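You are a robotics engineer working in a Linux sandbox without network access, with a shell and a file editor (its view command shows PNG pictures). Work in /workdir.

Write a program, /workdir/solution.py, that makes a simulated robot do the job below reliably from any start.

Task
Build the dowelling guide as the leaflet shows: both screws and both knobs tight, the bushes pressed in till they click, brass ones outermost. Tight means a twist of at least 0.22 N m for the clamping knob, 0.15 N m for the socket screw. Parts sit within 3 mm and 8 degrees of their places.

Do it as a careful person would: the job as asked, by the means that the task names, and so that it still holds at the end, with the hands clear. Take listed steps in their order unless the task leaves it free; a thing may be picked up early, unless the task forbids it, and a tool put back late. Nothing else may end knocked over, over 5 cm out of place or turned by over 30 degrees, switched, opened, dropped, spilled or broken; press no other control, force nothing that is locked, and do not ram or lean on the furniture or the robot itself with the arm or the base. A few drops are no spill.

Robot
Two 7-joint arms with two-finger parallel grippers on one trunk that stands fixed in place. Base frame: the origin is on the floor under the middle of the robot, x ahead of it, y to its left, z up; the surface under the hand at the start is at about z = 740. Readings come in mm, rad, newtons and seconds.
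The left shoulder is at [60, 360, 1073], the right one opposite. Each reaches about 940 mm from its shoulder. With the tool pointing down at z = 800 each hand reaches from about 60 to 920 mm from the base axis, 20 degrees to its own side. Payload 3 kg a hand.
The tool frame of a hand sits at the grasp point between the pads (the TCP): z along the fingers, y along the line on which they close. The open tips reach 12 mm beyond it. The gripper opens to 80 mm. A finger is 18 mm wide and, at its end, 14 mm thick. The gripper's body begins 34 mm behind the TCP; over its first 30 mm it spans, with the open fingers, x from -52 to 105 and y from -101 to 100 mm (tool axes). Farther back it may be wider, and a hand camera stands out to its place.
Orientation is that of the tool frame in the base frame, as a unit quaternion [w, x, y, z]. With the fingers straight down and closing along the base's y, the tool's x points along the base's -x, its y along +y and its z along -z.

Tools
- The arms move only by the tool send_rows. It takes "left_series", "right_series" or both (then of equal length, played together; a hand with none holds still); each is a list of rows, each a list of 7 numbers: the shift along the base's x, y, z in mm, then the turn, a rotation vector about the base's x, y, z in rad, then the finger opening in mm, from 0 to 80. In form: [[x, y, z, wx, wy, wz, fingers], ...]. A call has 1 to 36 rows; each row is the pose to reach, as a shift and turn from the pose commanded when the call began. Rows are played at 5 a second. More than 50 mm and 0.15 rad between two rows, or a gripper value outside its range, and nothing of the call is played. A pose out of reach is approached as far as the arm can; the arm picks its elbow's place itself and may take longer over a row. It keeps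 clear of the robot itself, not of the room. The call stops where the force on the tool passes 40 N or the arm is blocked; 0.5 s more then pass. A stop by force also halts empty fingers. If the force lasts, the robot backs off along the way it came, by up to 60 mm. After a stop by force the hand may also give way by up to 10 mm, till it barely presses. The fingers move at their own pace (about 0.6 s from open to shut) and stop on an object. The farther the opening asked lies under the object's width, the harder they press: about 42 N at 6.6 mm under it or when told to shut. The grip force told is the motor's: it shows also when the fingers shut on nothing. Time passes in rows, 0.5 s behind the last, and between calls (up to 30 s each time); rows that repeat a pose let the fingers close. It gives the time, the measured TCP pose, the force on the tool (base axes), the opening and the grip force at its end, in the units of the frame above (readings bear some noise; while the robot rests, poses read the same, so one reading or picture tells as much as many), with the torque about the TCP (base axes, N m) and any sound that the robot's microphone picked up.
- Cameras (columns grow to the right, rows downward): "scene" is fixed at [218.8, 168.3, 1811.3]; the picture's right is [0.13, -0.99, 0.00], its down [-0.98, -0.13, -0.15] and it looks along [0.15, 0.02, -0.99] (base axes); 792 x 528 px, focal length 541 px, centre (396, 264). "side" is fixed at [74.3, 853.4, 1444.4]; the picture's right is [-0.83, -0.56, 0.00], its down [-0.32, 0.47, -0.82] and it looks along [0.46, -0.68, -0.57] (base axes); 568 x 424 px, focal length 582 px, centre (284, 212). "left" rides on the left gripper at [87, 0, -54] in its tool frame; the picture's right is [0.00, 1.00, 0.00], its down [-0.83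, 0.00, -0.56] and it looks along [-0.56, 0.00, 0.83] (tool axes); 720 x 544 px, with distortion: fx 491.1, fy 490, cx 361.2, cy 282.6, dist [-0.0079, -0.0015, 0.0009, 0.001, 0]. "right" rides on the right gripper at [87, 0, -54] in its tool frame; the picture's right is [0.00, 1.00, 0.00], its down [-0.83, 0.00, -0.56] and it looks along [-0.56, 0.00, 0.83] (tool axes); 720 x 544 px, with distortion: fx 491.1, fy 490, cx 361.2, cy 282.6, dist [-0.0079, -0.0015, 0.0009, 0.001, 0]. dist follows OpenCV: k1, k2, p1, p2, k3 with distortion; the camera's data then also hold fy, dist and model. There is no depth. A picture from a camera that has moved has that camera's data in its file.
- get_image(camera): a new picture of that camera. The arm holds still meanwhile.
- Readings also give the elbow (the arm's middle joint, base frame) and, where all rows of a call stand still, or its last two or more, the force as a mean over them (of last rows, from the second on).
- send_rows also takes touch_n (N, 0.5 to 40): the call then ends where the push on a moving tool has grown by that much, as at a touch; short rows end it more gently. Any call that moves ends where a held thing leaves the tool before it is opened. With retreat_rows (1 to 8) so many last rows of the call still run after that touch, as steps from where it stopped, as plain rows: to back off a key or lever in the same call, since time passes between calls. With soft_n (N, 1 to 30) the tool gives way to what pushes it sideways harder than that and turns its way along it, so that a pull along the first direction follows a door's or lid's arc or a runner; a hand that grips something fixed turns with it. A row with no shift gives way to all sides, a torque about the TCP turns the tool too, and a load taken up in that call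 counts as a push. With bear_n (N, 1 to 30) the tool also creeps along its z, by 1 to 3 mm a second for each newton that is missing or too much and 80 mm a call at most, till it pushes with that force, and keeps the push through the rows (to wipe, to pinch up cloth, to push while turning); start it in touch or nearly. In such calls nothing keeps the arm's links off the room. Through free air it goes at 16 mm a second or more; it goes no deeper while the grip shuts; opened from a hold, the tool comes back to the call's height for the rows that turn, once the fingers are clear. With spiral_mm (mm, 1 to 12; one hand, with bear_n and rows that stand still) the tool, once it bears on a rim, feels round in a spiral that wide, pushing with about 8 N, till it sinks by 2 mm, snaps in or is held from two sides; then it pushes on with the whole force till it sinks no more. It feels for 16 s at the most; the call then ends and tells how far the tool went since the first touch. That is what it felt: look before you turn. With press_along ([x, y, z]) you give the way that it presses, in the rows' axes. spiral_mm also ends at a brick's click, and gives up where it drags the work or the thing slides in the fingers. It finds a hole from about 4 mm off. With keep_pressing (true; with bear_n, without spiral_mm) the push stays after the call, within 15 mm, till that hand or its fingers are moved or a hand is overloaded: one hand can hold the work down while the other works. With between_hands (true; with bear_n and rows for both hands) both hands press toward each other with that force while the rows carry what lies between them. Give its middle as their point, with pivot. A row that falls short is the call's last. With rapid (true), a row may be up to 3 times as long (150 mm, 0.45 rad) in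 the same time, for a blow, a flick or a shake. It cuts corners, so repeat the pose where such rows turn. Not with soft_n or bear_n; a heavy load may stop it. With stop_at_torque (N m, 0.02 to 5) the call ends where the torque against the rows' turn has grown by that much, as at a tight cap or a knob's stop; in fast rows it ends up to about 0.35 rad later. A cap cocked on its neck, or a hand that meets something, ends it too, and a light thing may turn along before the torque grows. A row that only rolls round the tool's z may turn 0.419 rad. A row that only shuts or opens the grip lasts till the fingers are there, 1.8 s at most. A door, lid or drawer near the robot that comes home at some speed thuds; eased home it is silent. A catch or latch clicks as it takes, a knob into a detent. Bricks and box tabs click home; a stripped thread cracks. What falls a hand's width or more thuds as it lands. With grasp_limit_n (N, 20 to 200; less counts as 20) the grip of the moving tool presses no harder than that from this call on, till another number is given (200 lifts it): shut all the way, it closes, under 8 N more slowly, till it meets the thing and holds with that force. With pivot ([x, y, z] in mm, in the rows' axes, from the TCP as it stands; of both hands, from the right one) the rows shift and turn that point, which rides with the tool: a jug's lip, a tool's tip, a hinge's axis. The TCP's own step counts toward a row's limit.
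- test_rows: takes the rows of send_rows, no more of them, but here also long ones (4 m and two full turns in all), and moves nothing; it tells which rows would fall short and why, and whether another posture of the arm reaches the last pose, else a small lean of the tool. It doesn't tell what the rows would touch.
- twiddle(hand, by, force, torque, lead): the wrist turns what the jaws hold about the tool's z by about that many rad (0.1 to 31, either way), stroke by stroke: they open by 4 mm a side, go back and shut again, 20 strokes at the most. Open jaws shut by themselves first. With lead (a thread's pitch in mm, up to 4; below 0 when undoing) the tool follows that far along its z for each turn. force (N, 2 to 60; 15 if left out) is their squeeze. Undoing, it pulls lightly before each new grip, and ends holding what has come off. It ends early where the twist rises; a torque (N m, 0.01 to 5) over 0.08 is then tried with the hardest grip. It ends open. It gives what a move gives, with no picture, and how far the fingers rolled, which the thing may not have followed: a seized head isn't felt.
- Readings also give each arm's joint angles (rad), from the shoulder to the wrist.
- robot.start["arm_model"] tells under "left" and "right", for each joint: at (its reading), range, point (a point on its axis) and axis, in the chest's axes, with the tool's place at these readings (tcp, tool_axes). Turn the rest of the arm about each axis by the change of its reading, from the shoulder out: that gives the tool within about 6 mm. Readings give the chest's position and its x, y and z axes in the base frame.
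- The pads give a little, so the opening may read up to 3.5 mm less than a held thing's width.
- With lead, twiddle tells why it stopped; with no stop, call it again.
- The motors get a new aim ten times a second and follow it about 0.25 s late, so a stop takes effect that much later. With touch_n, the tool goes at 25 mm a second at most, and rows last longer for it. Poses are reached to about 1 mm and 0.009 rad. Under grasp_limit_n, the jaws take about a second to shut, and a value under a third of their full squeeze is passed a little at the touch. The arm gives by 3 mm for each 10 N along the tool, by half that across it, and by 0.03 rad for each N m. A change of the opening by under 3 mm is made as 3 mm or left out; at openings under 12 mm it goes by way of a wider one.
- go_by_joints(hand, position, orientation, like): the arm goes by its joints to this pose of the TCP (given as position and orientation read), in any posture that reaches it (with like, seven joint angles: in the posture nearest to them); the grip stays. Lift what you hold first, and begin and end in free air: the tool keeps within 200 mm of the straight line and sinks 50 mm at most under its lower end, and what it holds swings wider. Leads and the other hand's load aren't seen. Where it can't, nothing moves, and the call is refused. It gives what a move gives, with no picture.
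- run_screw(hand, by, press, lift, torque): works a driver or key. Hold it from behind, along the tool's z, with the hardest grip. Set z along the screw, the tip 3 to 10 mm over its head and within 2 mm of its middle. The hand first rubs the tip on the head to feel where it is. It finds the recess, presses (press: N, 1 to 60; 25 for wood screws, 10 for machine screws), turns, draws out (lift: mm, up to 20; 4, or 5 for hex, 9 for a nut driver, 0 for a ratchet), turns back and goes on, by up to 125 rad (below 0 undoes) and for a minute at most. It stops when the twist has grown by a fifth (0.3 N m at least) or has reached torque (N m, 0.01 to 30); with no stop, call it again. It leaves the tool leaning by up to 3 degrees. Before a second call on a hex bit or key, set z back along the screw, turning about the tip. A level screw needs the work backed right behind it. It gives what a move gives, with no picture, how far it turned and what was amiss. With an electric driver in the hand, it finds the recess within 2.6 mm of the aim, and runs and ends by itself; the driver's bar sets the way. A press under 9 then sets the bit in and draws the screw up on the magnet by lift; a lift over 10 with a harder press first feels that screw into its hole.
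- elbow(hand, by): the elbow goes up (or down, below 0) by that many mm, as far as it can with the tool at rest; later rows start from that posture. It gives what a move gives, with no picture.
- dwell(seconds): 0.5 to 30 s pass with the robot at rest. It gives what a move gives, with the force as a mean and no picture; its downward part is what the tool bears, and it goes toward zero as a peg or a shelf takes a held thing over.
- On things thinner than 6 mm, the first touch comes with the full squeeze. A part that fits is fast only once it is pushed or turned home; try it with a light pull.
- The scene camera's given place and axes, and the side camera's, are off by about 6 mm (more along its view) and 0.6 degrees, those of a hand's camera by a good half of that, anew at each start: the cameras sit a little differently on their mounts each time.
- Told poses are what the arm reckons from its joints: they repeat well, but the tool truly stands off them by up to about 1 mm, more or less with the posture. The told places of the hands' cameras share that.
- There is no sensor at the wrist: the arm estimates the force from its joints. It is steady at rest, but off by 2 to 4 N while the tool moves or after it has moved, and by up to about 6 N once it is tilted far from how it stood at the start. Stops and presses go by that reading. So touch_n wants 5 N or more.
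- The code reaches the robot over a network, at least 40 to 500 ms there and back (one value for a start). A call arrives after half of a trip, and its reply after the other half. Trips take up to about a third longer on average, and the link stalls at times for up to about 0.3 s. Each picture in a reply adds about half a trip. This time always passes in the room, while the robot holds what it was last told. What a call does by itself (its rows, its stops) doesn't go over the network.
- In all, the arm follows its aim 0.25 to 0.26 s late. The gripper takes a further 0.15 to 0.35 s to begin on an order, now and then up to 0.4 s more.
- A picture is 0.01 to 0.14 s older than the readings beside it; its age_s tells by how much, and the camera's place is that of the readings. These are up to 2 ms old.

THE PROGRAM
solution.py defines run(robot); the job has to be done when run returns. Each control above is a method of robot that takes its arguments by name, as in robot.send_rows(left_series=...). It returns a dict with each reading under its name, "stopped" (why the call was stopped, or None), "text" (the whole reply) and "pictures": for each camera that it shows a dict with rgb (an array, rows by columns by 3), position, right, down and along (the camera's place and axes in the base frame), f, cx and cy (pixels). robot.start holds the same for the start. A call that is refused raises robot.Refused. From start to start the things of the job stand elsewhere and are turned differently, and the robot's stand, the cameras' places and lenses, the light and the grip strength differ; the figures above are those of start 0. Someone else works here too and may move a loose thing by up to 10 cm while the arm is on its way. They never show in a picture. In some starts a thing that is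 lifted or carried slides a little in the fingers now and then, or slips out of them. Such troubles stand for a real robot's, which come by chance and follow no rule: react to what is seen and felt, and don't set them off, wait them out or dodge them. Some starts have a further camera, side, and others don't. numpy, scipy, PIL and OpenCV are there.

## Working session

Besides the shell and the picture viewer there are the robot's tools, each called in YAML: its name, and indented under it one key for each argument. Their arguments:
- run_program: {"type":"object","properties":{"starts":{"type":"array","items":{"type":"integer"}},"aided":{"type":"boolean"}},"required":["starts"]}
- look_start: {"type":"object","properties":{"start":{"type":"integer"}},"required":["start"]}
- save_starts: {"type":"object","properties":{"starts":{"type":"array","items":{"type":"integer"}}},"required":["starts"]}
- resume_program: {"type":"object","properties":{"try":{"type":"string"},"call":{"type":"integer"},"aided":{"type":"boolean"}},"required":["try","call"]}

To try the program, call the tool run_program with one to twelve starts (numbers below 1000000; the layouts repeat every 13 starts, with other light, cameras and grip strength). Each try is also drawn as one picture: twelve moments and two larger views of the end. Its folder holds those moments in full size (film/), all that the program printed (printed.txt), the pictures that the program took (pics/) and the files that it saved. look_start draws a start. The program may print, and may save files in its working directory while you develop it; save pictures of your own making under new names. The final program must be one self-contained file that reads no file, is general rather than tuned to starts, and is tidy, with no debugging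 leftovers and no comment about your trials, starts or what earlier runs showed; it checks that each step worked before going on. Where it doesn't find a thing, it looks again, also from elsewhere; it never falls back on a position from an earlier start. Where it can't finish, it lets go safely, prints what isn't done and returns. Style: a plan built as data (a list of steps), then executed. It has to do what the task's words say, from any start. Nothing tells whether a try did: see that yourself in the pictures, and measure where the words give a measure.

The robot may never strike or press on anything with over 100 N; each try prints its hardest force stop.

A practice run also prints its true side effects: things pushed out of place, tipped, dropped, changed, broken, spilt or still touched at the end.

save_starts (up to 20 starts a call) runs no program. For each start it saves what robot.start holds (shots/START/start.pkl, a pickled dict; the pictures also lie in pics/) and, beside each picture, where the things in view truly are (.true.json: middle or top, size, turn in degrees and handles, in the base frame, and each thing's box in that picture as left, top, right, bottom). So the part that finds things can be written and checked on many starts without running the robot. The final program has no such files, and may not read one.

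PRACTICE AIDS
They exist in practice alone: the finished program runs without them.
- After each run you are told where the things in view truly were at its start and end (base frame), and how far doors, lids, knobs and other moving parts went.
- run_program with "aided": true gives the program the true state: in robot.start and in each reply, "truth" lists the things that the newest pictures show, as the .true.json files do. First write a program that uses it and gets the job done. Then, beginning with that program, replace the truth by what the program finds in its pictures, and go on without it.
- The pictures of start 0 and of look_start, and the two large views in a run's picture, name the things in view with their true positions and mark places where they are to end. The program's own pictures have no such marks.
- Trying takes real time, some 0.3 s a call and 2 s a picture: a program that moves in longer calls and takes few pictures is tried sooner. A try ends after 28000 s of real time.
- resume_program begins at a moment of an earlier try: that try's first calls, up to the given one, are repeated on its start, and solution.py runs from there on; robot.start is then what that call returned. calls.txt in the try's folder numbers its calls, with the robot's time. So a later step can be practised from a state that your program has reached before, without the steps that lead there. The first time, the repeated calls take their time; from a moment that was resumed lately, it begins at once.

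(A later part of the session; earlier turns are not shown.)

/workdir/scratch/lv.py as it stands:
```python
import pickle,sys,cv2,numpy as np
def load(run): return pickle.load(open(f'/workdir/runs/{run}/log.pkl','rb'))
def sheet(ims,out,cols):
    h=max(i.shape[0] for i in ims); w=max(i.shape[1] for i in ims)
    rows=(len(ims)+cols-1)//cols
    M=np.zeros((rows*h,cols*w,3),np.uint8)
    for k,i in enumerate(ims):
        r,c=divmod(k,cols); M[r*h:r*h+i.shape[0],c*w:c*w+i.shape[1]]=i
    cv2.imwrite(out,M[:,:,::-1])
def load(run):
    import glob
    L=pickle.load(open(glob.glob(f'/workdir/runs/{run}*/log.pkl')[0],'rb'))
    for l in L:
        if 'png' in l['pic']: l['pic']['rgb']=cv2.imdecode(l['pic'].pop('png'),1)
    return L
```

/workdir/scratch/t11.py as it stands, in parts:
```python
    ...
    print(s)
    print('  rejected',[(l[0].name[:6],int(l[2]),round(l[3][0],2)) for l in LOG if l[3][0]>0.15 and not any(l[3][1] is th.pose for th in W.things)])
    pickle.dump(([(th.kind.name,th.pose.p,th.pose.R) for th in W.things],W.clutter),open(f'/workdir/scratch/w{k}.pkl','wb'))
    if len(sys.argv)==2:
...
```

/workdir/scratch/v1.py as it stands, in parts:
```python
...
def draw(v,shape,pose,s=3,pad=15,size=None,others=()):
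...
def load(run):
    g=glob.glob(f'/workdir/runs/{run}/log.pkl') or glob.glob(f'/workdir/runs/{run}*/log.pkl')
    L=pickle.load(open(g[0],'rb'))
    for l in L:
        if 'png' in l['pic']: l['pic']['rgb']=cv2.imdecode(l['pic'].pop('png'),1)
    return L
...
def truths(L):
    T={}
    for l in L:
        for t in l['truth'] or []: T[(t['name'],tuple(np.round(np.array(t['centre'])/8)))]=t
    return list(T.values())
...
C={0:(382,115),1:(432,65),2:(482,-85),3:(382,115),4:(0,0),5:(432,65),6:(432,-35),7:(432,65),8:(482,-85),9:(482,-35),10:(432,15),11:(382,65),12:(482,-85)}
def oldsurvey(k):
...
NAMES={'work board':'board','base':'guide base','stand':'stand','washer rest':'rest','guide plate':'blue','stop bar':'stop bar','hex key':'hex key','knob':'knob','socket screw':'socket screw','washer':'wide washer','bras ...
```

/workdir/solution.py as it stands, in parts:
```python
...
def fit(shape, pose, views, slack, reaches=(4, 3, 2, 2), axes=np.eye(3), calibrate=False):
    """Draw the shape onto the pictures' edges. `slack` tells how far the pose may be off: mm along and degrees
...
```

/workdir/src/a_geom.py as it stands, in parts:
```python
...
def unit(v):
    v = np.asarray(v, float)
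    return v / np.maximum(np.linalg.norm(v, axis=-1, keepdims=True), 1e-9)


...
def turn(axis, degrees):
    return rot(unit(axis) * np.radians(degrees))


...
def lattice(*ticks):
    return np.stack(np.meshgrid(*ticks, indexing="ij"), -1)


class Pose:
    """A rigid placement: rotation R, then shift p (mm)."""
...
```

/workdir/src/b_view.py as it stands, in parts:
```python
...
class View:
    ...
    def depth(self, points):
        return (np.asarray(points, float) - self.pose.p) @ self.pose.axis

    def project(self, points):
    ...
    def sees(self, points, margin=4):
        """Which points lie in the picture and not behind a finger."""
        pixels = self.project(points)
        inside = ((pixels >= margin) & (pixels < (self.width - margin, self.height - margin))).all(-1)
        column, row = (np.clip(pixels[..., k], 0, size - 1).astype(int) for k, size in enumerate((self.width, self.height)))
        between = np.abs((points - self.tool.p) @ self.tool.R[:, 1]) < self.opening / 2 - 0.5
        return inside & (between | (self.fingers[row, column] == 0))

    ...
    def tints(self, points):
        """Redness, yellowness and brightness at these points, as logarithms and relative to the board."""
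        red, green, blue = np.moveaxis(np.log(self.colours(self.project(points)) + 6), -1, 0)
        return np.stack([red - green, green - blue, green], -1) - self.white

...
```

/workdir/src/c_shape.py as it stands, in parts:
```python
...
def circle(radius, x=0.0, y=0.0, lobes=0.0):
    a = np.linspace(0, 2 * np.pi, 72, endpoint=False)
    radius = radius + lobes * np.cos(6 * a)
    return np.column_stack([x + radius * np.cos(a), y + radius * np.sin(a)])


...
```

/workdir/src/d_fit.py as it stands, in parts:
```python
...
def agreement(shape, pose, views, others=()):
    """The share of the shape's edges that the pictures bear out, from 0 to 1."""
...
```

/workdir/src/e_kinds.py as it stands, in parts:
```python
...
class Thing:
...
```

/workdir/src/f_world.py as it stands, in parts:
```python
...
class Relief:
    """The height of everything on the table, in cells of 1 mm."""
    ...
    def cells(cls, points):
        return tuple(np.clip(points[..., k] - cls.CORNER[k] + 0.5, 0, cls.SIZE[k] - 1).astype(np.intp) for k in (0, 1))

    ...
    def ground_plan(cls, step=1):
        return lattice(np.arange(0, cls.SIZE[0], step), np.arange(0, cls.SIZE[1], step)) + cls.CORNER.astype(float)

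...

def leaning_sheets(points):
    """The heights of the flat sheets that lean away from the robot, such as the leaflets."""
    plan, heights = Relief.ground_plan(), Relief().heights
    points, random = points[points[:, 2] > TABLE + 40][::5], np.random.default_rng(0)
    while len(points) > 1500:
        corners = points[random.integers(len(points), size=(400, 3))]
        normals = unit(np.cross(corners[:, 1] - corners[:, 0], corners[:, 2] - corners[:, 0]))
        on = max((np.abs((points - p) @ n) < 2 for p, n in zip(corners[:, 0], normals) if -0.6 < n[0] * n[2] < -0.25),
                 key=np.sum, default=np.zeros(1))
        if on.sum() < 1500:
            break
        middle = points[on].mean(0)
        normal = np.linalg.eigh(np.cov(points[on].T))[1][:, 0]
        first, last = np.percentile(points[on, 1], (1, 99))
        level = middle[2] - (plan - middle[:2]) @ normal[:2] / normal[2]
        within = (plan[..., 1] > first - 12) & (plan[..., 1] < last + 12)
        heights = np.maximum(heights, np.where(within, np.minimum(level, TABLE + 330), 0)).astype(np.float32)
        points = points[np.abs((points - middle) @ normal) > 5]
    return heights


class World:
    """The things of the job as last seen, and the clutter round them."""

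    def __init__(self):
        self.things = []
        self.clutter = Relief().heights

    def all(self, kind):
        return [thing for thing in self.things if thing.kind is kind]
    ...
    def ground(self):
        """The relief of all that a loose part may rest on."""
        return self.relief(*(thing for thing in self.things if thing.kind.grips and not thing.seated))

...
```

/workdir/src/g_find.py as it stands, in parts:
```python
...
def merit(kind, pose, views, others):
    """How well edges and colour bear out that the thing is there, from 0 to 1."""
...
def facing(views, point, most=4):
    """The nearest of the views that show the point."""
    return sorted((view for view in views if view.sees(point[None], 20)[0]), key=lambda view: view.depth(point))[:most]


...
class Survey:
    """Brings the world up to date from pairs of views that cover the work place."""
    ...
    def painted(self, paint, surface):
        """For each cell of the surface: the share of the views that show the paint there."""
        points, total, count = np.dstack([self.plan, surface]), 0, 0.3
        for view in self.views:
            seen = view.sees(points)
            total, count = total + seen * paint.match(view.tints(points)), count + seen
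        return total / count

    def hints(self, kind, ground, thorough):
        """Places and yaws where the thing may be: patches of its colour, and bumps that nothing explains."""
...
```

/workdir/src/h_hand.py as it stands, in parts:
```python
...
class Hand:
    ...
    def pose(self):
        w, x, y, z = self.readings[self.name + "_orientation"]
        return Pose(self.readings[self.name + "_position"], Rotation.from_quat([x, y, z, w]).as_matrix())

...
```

```bash
cd /workdir; cat > scratch/t12.py <<'EOF'
exec(open('/workdir/scratch/v1.py').read())
for k in (1,7,9):
    L,pairs=oldsurvey(k); V=[v for p in pairs for v in p]; b=np.array([C[k][0]+99,C[k][1],752.])
    ims=[]; oth=[]
    for kind,p in ((BASE,Pose(b+((8,-18,0) if k==1 else 0),turn(Z,11 if k==1 else 0))),(STAND,Pose(b+(35,-191,0),turn(Z,-90))),(REST,Pose(b+(39,185,0),turn(Z,90))),(PLATE,Pose(b-(99,0,0))),(BOARD,Pose(b+(-41,0,-12)))):
        q=fit(kind.shape,p,V,(3,3,.01,.01,.01,3),(6,4,3,2))
        print(k,kind.name,q.p-b,round(q.yaw,2),[round(agreement(kind.shape,q,[v]),2) for v in V],round(merit(kind,q,V,()),2))
        if k==7: ims+=[draw(v,kind.shape,q,size=760) for v in facing(V,q.p)[:1]]
    if k==7: sheet(ims[:3]+ims[4:],'scratch/m1.png',2)
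EOF
python3 scratch/t12.py
```

```text
1 base [  7.82 -18.44  -0.  ] 11.39 [0.83, 0.81, 0.77, 0.8, 0.89, 0.77, 0.67, 0.69] 0.77
1 stand [  35.25 -190.71   -0.  ] -90.07 [0.0, 0.0, 0.42, 0.0, 0.86, 0.76, 0.82, 0.87] 0.82
1 washer rest [ 39.01 184.59  -0.  ] 89.94 [0.56, 0.65, 0.68, 0.67, 0.0, 0.0, 0.0, 0.0] 0.64
1 guide plate [-99.04  -0.67  -0.  ] -0.02 [0.0, 0.0, 0.86, 0.85, 0.0, 0.0, 0.81, 0.78] 0.83
1 work board [-41.11  -0.53 -12.  ] 0.02 [0.81, 0.85, 0.86, 0.88, 0.72, 0.74, 0.77, 0.8] 0.81
7 base [ 0.02 -0.15 -0.  ] 0.06 [0.8, 0.81, 0.74, 0.76, 0.86, 0.87, 0.69, 0.74] 0.78
7 stand [  35.58 -189.87   -0.  ] -89.95 [0.0, 0.0, 0.0, 0.0, 0.88, 0.78, 0.82, 0.91] 0.84
7 washer rest [ 38.96 184.69  -0.  ] 90.02 [0.51, 0.53, 0.56, 0.63, 0.0, 0.0, 0.0, 0.0] 0.56
7 guide plate [-99.02  -0.24  -0.  ] 0.06 [0.0, 0.0, 0.81, 0.82, 0.0, 0.0, 0.84, 0.83] 0.83
7 work board [-40.99   0.03 -12.  ] 0.11 [0.81, 0.94, 0.82, 0.82, 0.74, 0.83, 0.81, 0.78] 0.82
9 base [ 0.3   0.36 -0.  ] 0.1 [0.8, 0.75, 0.74, 0.78, 0.88, 0.84, 0.72, 0.76] 0.78
9 stand [  35.76 -189.62    0.  ] -90.0 [0.0, 0.0, 0.0, 0.0, 0.81, 0.6, 0.73, 0.81] 0.73
9 washer rest [ 39.19 185.29   0.  ] 90.13 [0.58, 0.65, 0.67, 0.7, 0.0, 0.0, 0.0, 0.0] 0.65
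9 guide plate [-98.61   0.31  -0.  ] 0.06 [0.0, 0.0, 0.93, 0.93, 0.0, 0.0, 0.83, 0.79] 0.87
9 work board [-40.64   0.32 -12.  ] 0.06 [0.62, 0.79, 0.89, 0.85, 0.83, 0.73, 0.68, 0.9] 0.76
```

View /workdir/scratch/m1.png

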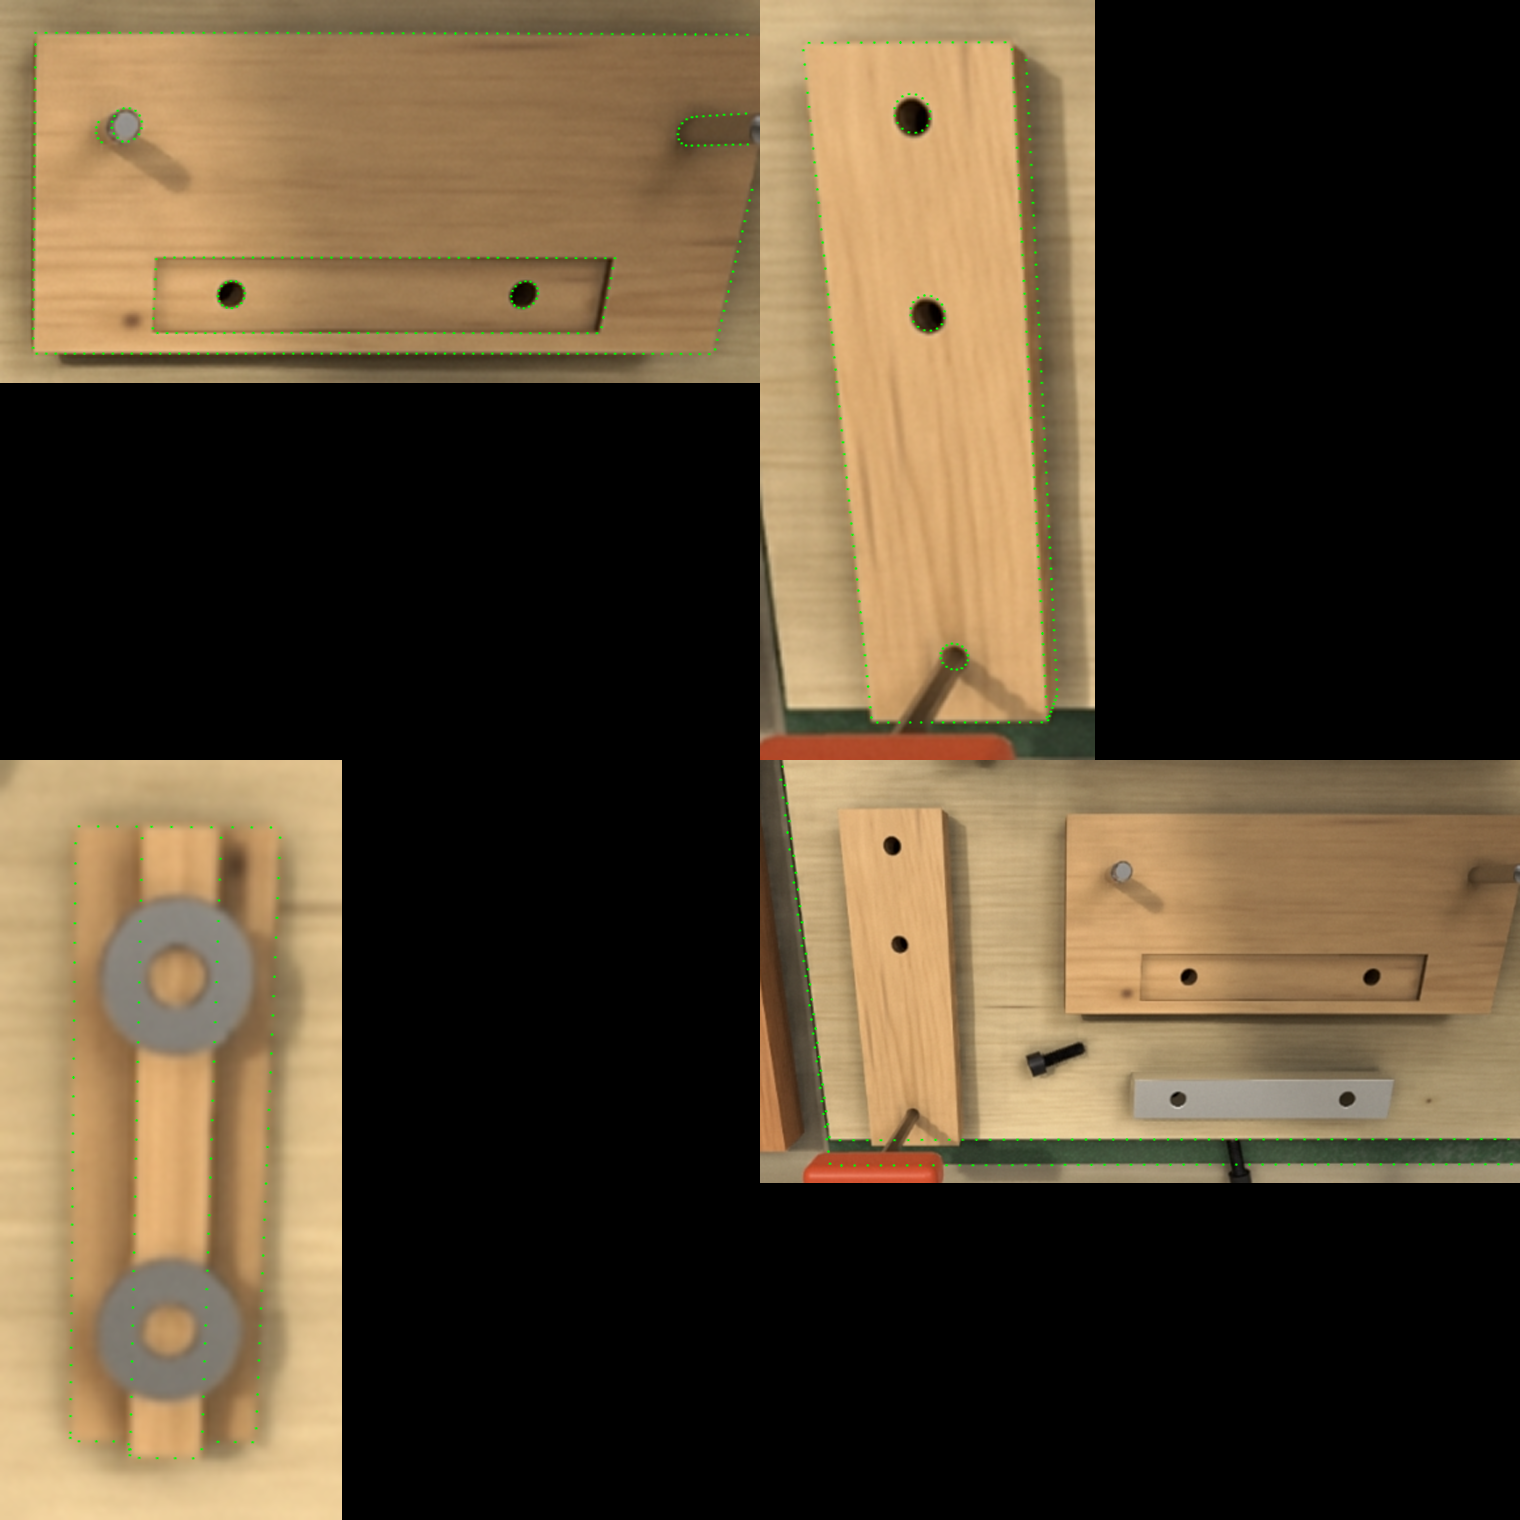

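```bash
cd /workdir; cat > scratch/t12.py <<'EOF'
exec(open('/workdir/scratch/v1.py').read())
ims=[]
for k in (1,7,9):
    L,pairs=oldsurvey(k); W=World(); S=Survey(W,pairs); b=np.array([C[k][0]+58,C[k][1],752.]); W.clutter=S.sheets
    g=W.ground()
    print(k,[((p-b).round(),y) for p,y in S.hints(BOARD,g,False)])
    sh=S.painted(PLY,g.at(S.plan)+10)
    cm=lambda h:cv2.applyColorMap(np.clip(h[375:50:-1,550:70:-1]*255,0,255).astype(np.uint8),cv2.COLORMAP_TURBO)[...,::-1]
    ims+=[cm(sh),cm((S.scan[::2,::2]-735)/100),cm((S.sheets[::2,::2]-735)/100)]
sheet(ims,'scratch/m1.png',3)
EOF
python3 scratch/t12.py
```

```text
1 [(array([ 38., 297.,  -2.]), np.int64(90)), (array([  14., -247.,   -2.]), np.int64(78)), (array([-112.,  157.,   16.]), np.int64(138))]
7 [(array([ 0., -1., -2.]), np.int64(0)), (array([ -2., 203.,  -2.]), np.int64(0)), (array([  30., -203.,   -2.]), np.int64(72))]
9 [(array([ 0., -3., -2.]), np.int64(0)), (array([ 30., 199.,  -2.]), np.int64(78)), (array([  30., -205.,   -2.]), np.int64(72))]
```

View /workdir/scratch/m1.png

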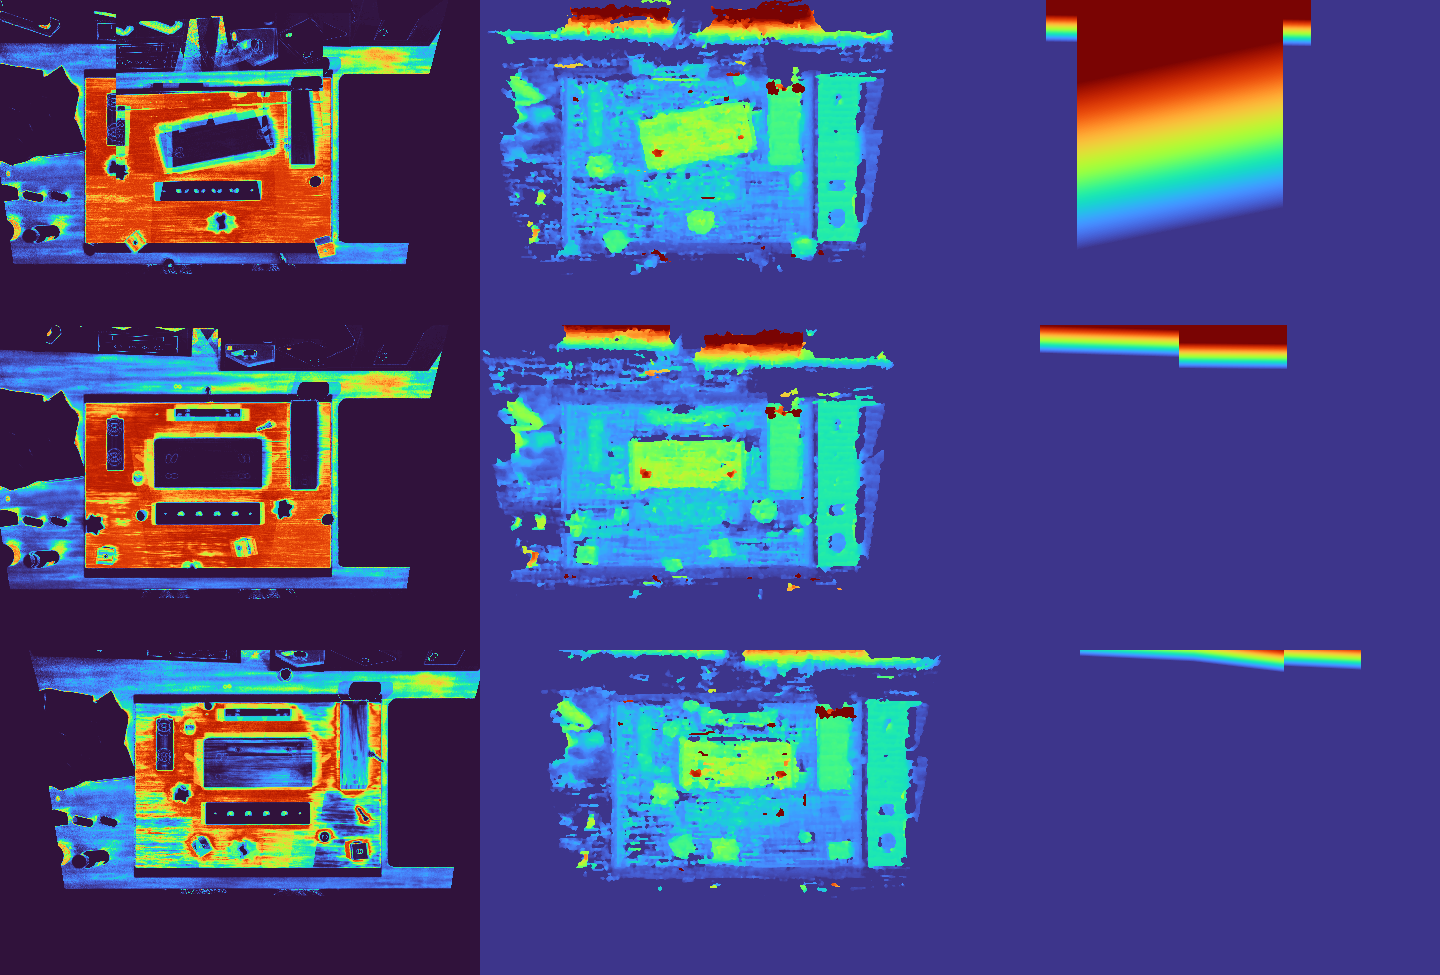

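```bash
cd /workdir; python3 - <<'EOF'
p='src/f_world.py'; s=open(p).read()
a=s.index('def leaning_sheets'); b=s.index('class World')
s=s[:a]+'''def leaning_sheets(points):
    """The heights of the flat sheets that stand leaning away from the robot, such as the leaflets."""
    plan, random = Relief.ground_plan(), np.random.default_rng(0)
    points = points[points[:, 2] > TABLE + 8][::5]
    left, levels, support = points[points[:, 2] > TABLE + 40], [Relief().heights], [np.full(Relief.SIZE[1], 0.3)]
    while len(left) > 1000:
        corners = left[random.integers(len(left), size=(400, 3))]
        normals = unit(np.cross(corners[:, 1] - corners[:, 0], corners[:, 2] - corners[:, 0]))
        on = max((np.abs((left - p) @ n) < 2 for p, n in zip(corners[:, 0], normals) if abs(n[0]) > 0.75 and n[0] * n[2] < -0.25),
                 key=np.sum, default=np.zeros(1))
        if on.sum() < 1000:
            break
        middle, normal = left[on].mean(0), np.linalg.eigh(np.cov(left[on].T))[1][:, 0]
        columns = Relief.cells(points[np.abs((points - middle) @ normal) < 2.5])[1]
        support.append(np.convolve(np.bincount(columns, minlength=Relief.SIZE[1]), np.ones(15) / 15, "same"))
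        levels.append(np.clip(middle[2] - (plan - middle[:2]) @ normal[:2] / normal[2], TABLE, TABLE + 330))
        left = left[np.abs((left - middle) @ normal) > 6]
    heights = np.array(levels, np.float32)[np.argmax(support, 0), :, np.arange(Relief.SIZE[1])].T
    return cv2.dilate(np.ascontiguousarray(heights), np.ones((1, 15)))


'''+s[b:]
open(p,'w').write(s)
EOF
sed -i 's/round(l\[3\]\[0\],2))/round(float(l[3][0]),2))/' scratch/t11.py
(python3 scratch/t11.py 1 2 3 5 6 7 > scratch/o1.txt &  python3 scratch/t11.py 0 8 9 10 11 12 > scratch/o2.txt; wait); cat scratch/o1.txt scratch/o2.txt
```

```text
== 1 missing ['washer', 'steel bush'] 1.1s 51.0s search 41.8
board 0.80 e1.2; base 0.82 e0.5; stand 0.82; rest 0.64; plate 0.83 e0.7; bar 0.82 e1.2; key 0.58 e1.7; knob 0.84 e0.5; knob 0.81 e0.7; brass 0.83 e1.0; brass 0.82 e1.0; screw 0.67 e1.6 t89/90; screw 0.67 e1.3 t84/82; spacer 0.59 e97.8 t78/0; spacer 0.49 e79.3 t83/0; 
  rejected [('washer', 0, 0.83), ('washer', 0, 0.86), ('steel ', 0, 0.43), ('steel ', 0, 0.42), ('washer', 1, 0.84), ('washer', 1, 0.87), ('steel ', 1, 0.45), ('steel ', 1, 0.46), ('steel ', 1, 0.26), ('steel ', 1, 0.17), ('spacer', 1, 0.4), ('spacer', 1, 0.33), ('spacer', 1, 0.35), ('spacer', 1, 0.45)]
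== 2 missing ['washer'] 1.1s 45.2s search 34.9
board 0.85 e1.1; base 0.88 e0.1; stand 0.82; rest 0.64 e0.2; plate 0.86 e0.1; bar 0.68 e0.5; key 0.60 e2.2; knob 0.91 e0.1; brass 0.88 e0.2; brass 0.84 e0.3; washer 0.85 e0.2; steel 0.79 e0.5; steel 0.78 e0.7; screw 0.63 e1.7 t82/82; screw 0.61 e0.6 t80/82; spacer 0.84 e1.3 t2/0; knob 0.68 e0.9 t92/90; spacer 0.90 e0.9 t23/23; 
  rejected [('knob', 0, 0.42), ('washer', 0, 0.87), ('steel ', 0, 0.42), ('spacer', 0, 0.29), ('washer', 1, 0.87), ('spacer', 1, 0.38), ('spacer', 1, 0.52), ('spacer', 1, 0.43)]
== 3 missing ['washer'] 1.0s 63.3s search 52.2
board 0.83 e1.3; base 0.85 e0.4; stand 0.87; rest 0.64; plate 0.87 e0.4; bar 0.86 e0.6; key 0.61 e1.0; knob 0.86 e0.7; brass 0.85 e0.9; brass 0.82 e0.5; screw 0.84 e0.3 t84/82; screw 0.76 e0.5 t81/82; knob 0.81 e0.7 t53/52; steel 0.86 e3.5 t13/0; steel 0.79 e0.6 t180/180; spacer 0.44 e297.3 t31/0; spacer 0.43 e334.9 t97/25; 
  rejected [('knob', 0, 0.48), ('washer', 0, 0.82), ('washer', 0, 0.82), ('steel ', 0, 0.43), ('steel ', 0, 0.41), ('washer', 1, 0.86), ('washer', 1, 0.82), ('steel ', 1, 0.43), ('steel ', 1, 0.43), ('spacer', 1, 0.39), ('spacer', 1, 0.42), ('spacer', 1, 0.38)]
== 5 missing [] 1.0s 38.9s search 28.8
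board 0.79 e1.4; base 0.86 e0.9; stand 0.79; rest 0.67; plate 0.88 e0.8; bar 0.73 e1.0; key 0.60 e1.2; knob 0.89 e0.7; knob 0.78 e0.5; brass 0.77 e1.1; washer 0.88 e0.9; washer 0.84 e0.8; steel 0.78 e0.6; steel 0.75 e0.8; screw 0.62 e1.5 t80/82; spacer 0.91 e0.9 t8/8; brass 0.42 e353.4 t86/0; screw 0.54 e2.0 t84/82; spacer 0.92 e1.2 t23/23; 
  rejected [('brass ', 0, 0.27), ('brass ', 0, 0.35), ('socket', 0, 0.52), ('socket', 0, 0.53), ('brass ', 1, 0.41), ('brass ', 1, 0.31), ('socket', 1, 0.4), ('socket', 1, 0.56), ('spacer', 1, 0.42)]
== 6 missing ['washer'] 1.0s 43.6s search 34.6
board 0.91 e1.5; base 0.85 e0.8; stand 0.82; rest 0.62 e0.7; plate 0.81 e0.7; bar 0.65 e1.0; key 0.55 e2.1 t2/0; knob 0.75 e1.3 t4/0; knob 0.72 e0.5; brass 0.86 e0.9; brass 0.81 e0.7; steel 0.73 e0.6; steel 0.68 e0.7; screw 0.76 e0.9 t77/82; screw 0.59 e1.3 t83/82; spacer 0.85 e0.5; spacer 0.44 e111.2 t80/0; 
  rejected [('washer', 0, 0.87), ('washer', 0, 0.86), ('spacer', 0, 0.37), ('washer', 1, 0.87), ('washer', 1, 0.86), ('spacer', 1, 0.43), ('spacer', 1, 0.82)]
== 7 missing ['washer'] 1.0s 48.9s search 39.1
board 0.85 e1.0; base 0.84 e0.3; stand 0.84; rest 0.56; plate 0.83 e0.2; bar 0.71 e0.4; key 0.61 e2.6; knob 0.82 e0.2; knob 0.80 e2.7 t2/0; brass 0.88 e0.7 t6/0; brass 0.83 e0.6; steel 0.74 e0.5; steel 0.73 e0.6; screw 0.79 e0.4 t89/89; screw 0.49 e336.8 t59/82; spacer 0.80 e0.3; spacer 0.40 e397.7 t58/0; 
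  rejected [('washer', 0, 0.79), ('washer', 0, 0.81), ('socket', 0, 0.49), ('socket', 0, 0.54), ('washer', 1, 0.79), ('washer', 1, 0.81), ('socket', 1, 0.79), ('spacer', 1, 0.37), ('spacer', 1, 0.32), ('spacer', 1, 0.38), ('spacer', 1, 0.34)]
== 0 missing ['socket screw'] 1.1s 42.7s search 31.5
board 0.88 e1.1; base 0.85 e0.1; stand 0.74; plate 0.83 e0.3; bar 0.76 e0.3; key 0.57 e1.4; knob 0.84 e0.3; knob 0.70 e0.4; brass 0.86 e0.2; washer 0.81 e1.3 t2/0; washer 0.69 e4.0 t4/0; steel 0.70 e0.3; screw 0.79 e0.2 t89/89; rest 0.57; brass 0.41 e466.2 t94/0; steel 0.82 e1.4 t8/0; spacer 0.80 e1.5 t7/0; spacer 0.55 e342.5 t75/0; 
  rejected [('washer', 0, 0.55), ('washer', 0, 0.27), ('washer', 0, 0.33), ('brass ', 0, 0.21), ('brass ', 0, 0.32), ('steel ', 0, 0.4), ('steel ', 0, 0.26), ('brass ', 1, 0.37), ('brass ', 1, 0.29), ('brass ', 1, 0.35), ('steel ', 1, 0.4), ('steel ', 1, 0.36), ('steel ', 1, 0.42), ('socket', 1, 0.79)]
== 8 missing ['socket screw'] 1.0s 58.8s search 48.8
board 0.74 e1.0; base 0.86 e0.2; stand 0.82; rest 0.56 e0.8; plate 0.84 e0.2; bar 0.69 e0.4; key 0.60 e3.0; knob 0.81 e0.6; knob 0.80 e0.3; brass 0.83 e0.3; brass 0.75 e0.5; washer 0.86 e0.7; washer 0.84 e0.6; steel 0.84 e0.3; steel 0.70 e0.4; screw 0.62 e1.0 t80/82; spacer 0.78 e0.2; spacer 0.62 e326.6 t74/0; 
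  rejected [('washer', 0, 0.52), ('spacer', 0, 0.25), ('socket', 1, 0.62), ('spacer', 1, 0.53), ('spacer', 1, 0.36), ('spacer', 1, 0.5), ('spacer', 1, 0.35), ('spacer', 1, 0.34), ('spacer', 1, 0.34), ('spacer', 1, 0.25)]
== 9 missing ['washer', 'socket screw'] 1.2s 63.9s search 53.1
board 0.85 e1.1; base 0.82 e0.5; stand 0.73; rest 0.65 e0.4; plate 0.87 e0.5; bar 0.60 e400.6 t101/0; key 0.58 e1.3; knob 0.87 e0.1; knob 0.75 e0.4; brass 0.77 e0.9; brass 0.63 e0.9 t180/180; washer 0.82 e0.3; steel 0.80 e0.6; steel 0.76 e0.1; screw 0.46 e1.2 t75/79; spacer 0.75 e0.6; spacer 0.42 e307.3 t77/0; 
  rejected [('stop b', 0, 0.53), ('stop b', 0, 0.4), ('washer', 0, 0.84), ('steel ', 0, 0.24), ('steel ', 0, 0.21), ('washer', 1, 0.83), ('socket', 1, 0.19), ('spacer', 1, 0.32), ('spacer', 1, 0.41), ('spacer', 1, 0.34), ('spacer', 1, 0.38), ('spacer', 1, 0.28)]
== 10 missing ['washer'] 1.1s 53.3s search 42.9
board 0.86; base 0.82; stand 0.84; rest 0.62; plate 0.85; bar 0.71; key 0.59; knob 0.93 t8; knob 0.73 t5; brass 0.78 t180; steel 0.83 t0; steel 0.80 t0; screw 0.71 t82; brass 0.80 t74; screw 0.57 t101; spacer 0.47 t82; spacer 0.41 t92; 
  rejected [('stop b', 0, 0.38), ('stop b', 0, 0.38), ('brass ', 0, 0.45), ('brass ', 0, 0.26), ('washer', 0, 0.82), ('washer', 0, 0.81), ('socket', 0, 0.52), ('socket', 0, 0.54), ('washer', 1, 0.82), ('washer', 1, 0.82), ('spacer', 1, 0.39), ('spacer', 1, 0.31), ('spacer', 1, 0.39), ('spacer', 1, 0.38)]
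== 11 missing ['washer', 'socket screw'] 0.9s 62.3s search 52.3
board 0.84 e1.1; base 0.84 e0.0; stand 0.76; rest 0.63; plate 0.85 e0.2; bar 0.72 e0.3; key 0.58 e1.8; knob 0.85 e0.6; knob 0.78 e1.4 t7/0; brass 0.87 e0.4; steel 0.81 e0.5; steel 0.81 e0.6; screw 0.65 e3.3 t95/75; spacer 0.88 e0.5 t8/8; brass 0.81 e1.6 t74/73; spacer 0.54 e130.8 t74/23; 
  rejected [('brass ', 0, 0.55), ('brass ', 0, 0.28), ('brass ', 0, 0.34), ('washer', 0, 0.86), ('washer', 0, 0.86), ('washer', 1, 0.86), ('washer', 1, 0.86), ('socket', 1, 0.64), ('spacer', 1, 0.42), ('spacer', 1, 0.31), ('spacer', 1, 0.32), ('spacer', 1, 0.42), ('spacer', 1, 0.35), ('spacer', 1, 0.23)]
== 12 missing ['washer', 'socket screw'] 1.1s 53.1s search 44.3
board 0.89 e1.3; base 0.85 e0.6; stand 0.81; rest 0.61 e0.3; plate 0.83 e0.5; bar 0.65 e0.8; key 0.59 e1.4; knob 0.86 e0.5; knob 0.82 e0.5; brass 0.82 e0.5; brass 0.77 e0.6; steel 0.67 e0.9; steel 0.64 e1.9 t8/0; screw 0.72 e1.7 t107/108; spacer 0.93 e0.4; spacer 0.91 e2.8 t1/0; 
  rejected [('washer', 0, 0.86), ('washer', 0, 0.85), ('socket', 0, 0.51), ('spacer', 0, 0.3), ('washer', 1, 0.86), ('washer', 1, 0.85), ('socket', 1, 0.75), ('spacer', 1, 0.39), ('spacer', 1, 0.53), ('spacer', 1, 0.37), ('spacer', 1, 0.43), ('spacer', 1, 0.37)]
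```

```bash
cd /workdir; cat > scratch/t12.py <<'EOF'
exec(open('/workdir/scratch/v1.py').read())
KN={k.name:k for k in KINDS}
ims=[];rows=[]
for k in (0,1,3,5,6,7,8,9,11,12):
    L,pairs=oldsurvey(k); W=World(); S=Survey(W,pairs); W.clutter=S.sheets; T=truths(L)
    th,_=pickle.load(open(f'/workdir/scratch/w{k}.pkl','rb')); W.things=[Thing(KN[n],Pose(p,R)) for n,p,R in th if KN[n] in(BOARD,BASE,STAND,REST,PLATE)]
    g=W.ground(); s=f'{k}: '
    for kind in (BAR,BRASS,STEEL,SCREW,SPACER):
        H=list(S.hints(kind,g,True))
        for t in T:
            if NAMES[kind.name] in t['name']:
                c=np.array(t['centre'],float); d=[np.linalg.norm((p-c)[:2]) for p,_ in H]; i=int(np.argmin(d)); F=facing(S.views,c)
                bad=d[i]>7 or i>3 or len(F)<2
                if bad:
                    s+=f"{kind.name[:6]} #{i} d{d[i]:.0f} v{len(F)}; "
                    v=(F or sorted(S.views,key=lambda v:v.depth(c)))[0]; u=v.project(c).astype(int)
                    im=cv2.resize(cv2.getRectSubPix(v.rgb,(70,70),tuple(map(float,u))),None,fx=2.5,fy=2.5); cv2.putText(im,f'{k} {kind.name[:6]}',(2,12),0,0.45,(255,0,0)); ims.append(im)
    print(s)
sheet(ims,'scratch/m1.png',8)
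EOF
python3 scratch/t12.py
```

```text
0: brass  #0 d100 v4; steel  #4 d228 v2; socket #9 d104 v2; spacer #0 d184 v2; spacer #9 d10 v3; 
1: steel  #8 d76 v2; steel  #11 d8 v3; spacer #6 d90 v2; spacer #5 d192 v2; 
3: steel  #11 d7 v2; steel  #7 d1 v3; spacer #8 d140 v2; spacer #7 d53 v2; 
5: brass  #8 d148 v4; spacer #9 d14 v2; 
6: spacer #5 d1 v2; spacer #11 d85 v2; 
7: spacer #10 d64 v2; spacer #8 d104 v3; 
8: socket #11 d248 v4; spacer #10 d104 v2; spacer #6 d59 v3; 
9: socket #4 d2 v4; socket #6 d87 v2; spacer #5 d84 v2; spacer #11 d18 v2; 
11: socket #9 d209 v4; spacer #0 d115 v2; 
12: socket #4 d3 v4; spacer #8 d143 v2; spacer #6 d54 v2; 
```

View /workdir/scratch/m1.png

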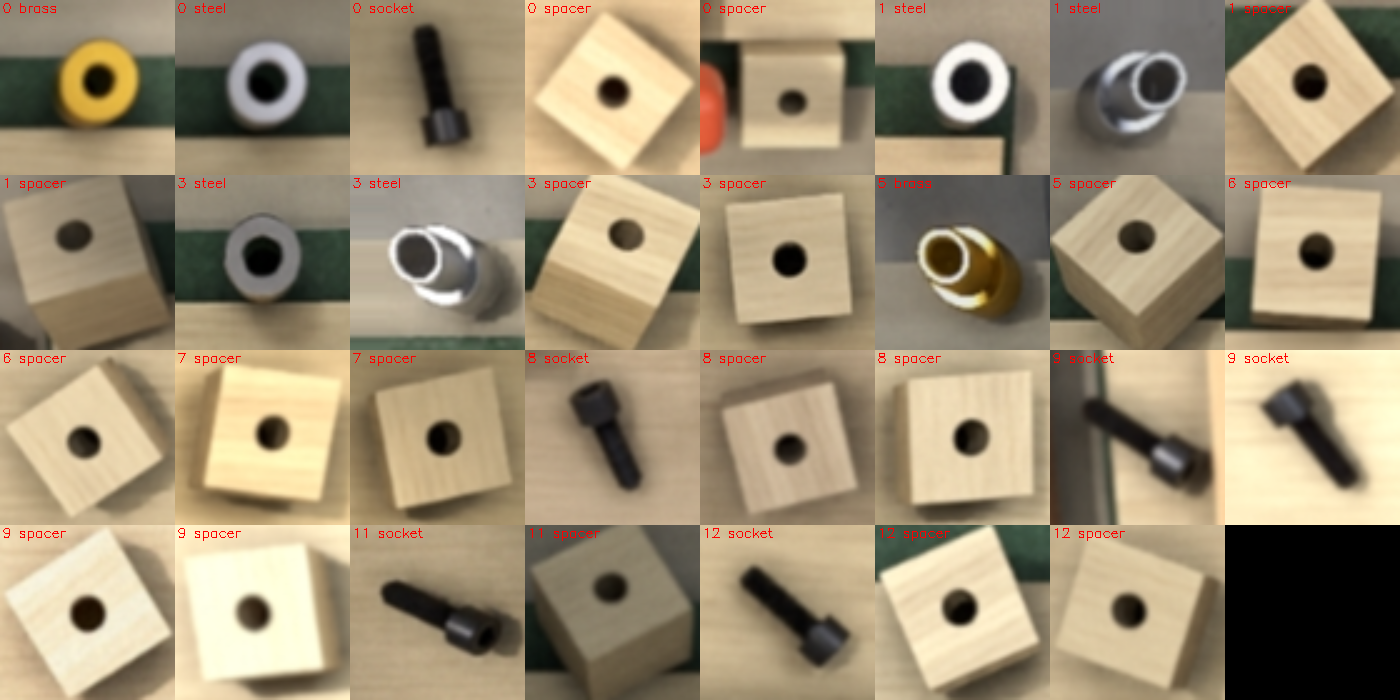

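```bash
cd /workdir; cat > scratch/t12.py <<'EOF'
exec(open('/workdir/scratch/v1.py').read())
KN={k.name:k for k in KINDS}
ims=[];rows=[]
for k in (1,8,9):
    L,pairs=oldsurvey(k); W=World(); S=Survey(W,pairs); W.clutter=S.sheets; T=truths(L)
    th,_=pickle.load(open(f'/workdir/scratch/w{k}.pkl','rb')); W.things=[Thing(KN[n],Pose(p,R)) for n,p,R in th if KN[n] in(BOARD,BASE,STAND,REST,PLATE)]
    g=W.ground()
    cm=lambda h:cv2.applyColorMap(np.clip(h[375:50:-1,550:70:-1]*255,0,255).astype(np.uint8),cv2.COLORMAP_TURBO)[...,::-1]
    for kind in (STEEL,SCREW,SPACER):
        sh=S.painted(kind.spot.paint,g.at(S.plan)+kind.spot.heights[0]); im=cm(sh).copy()
        for p,_ in list(S.hints(kind,g,False)): c=(p[:2]-Relief.CORNER)/2; cv2.circle(im,(int(550-c[1]),int(375-c[0])),9,(255,255,255),1)
        ims.append(im)
    b=W.the(BOARD).pose(lattice(np.arange(-150,150,10),np.arange(-230,230,10),[12]).reshape(-1,3))
    print(k,[np.median(v.tints(b[v.sees(b)]),0).round(2) for v in S.views[::2]])
sheet(ims,'scratch/m1.png',3)
EOF
python3 scratch/t12.py
```

```text
1 [array([0.01, 0.01, 0.01]), array([-0. ,  0. , -0.1]), array([0.09, 0.06, 0.07]), array([0.01, 0.01, 0.09])]
8 [array([ 0.  , -0.01,  0.09]), array([-0.01, -0.01, -0.01]), array([ 0.03,  0.03, -0.01]), array([ 0.  ,  0.01, -0.02])]
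9 [array([ 0.01,  0.  , -0.  ]), array([-0.01, -0.  , -0.03]), array([0.03, 0.02, 0.03]), array([ 0.01,  0.  , -0.01])]
```

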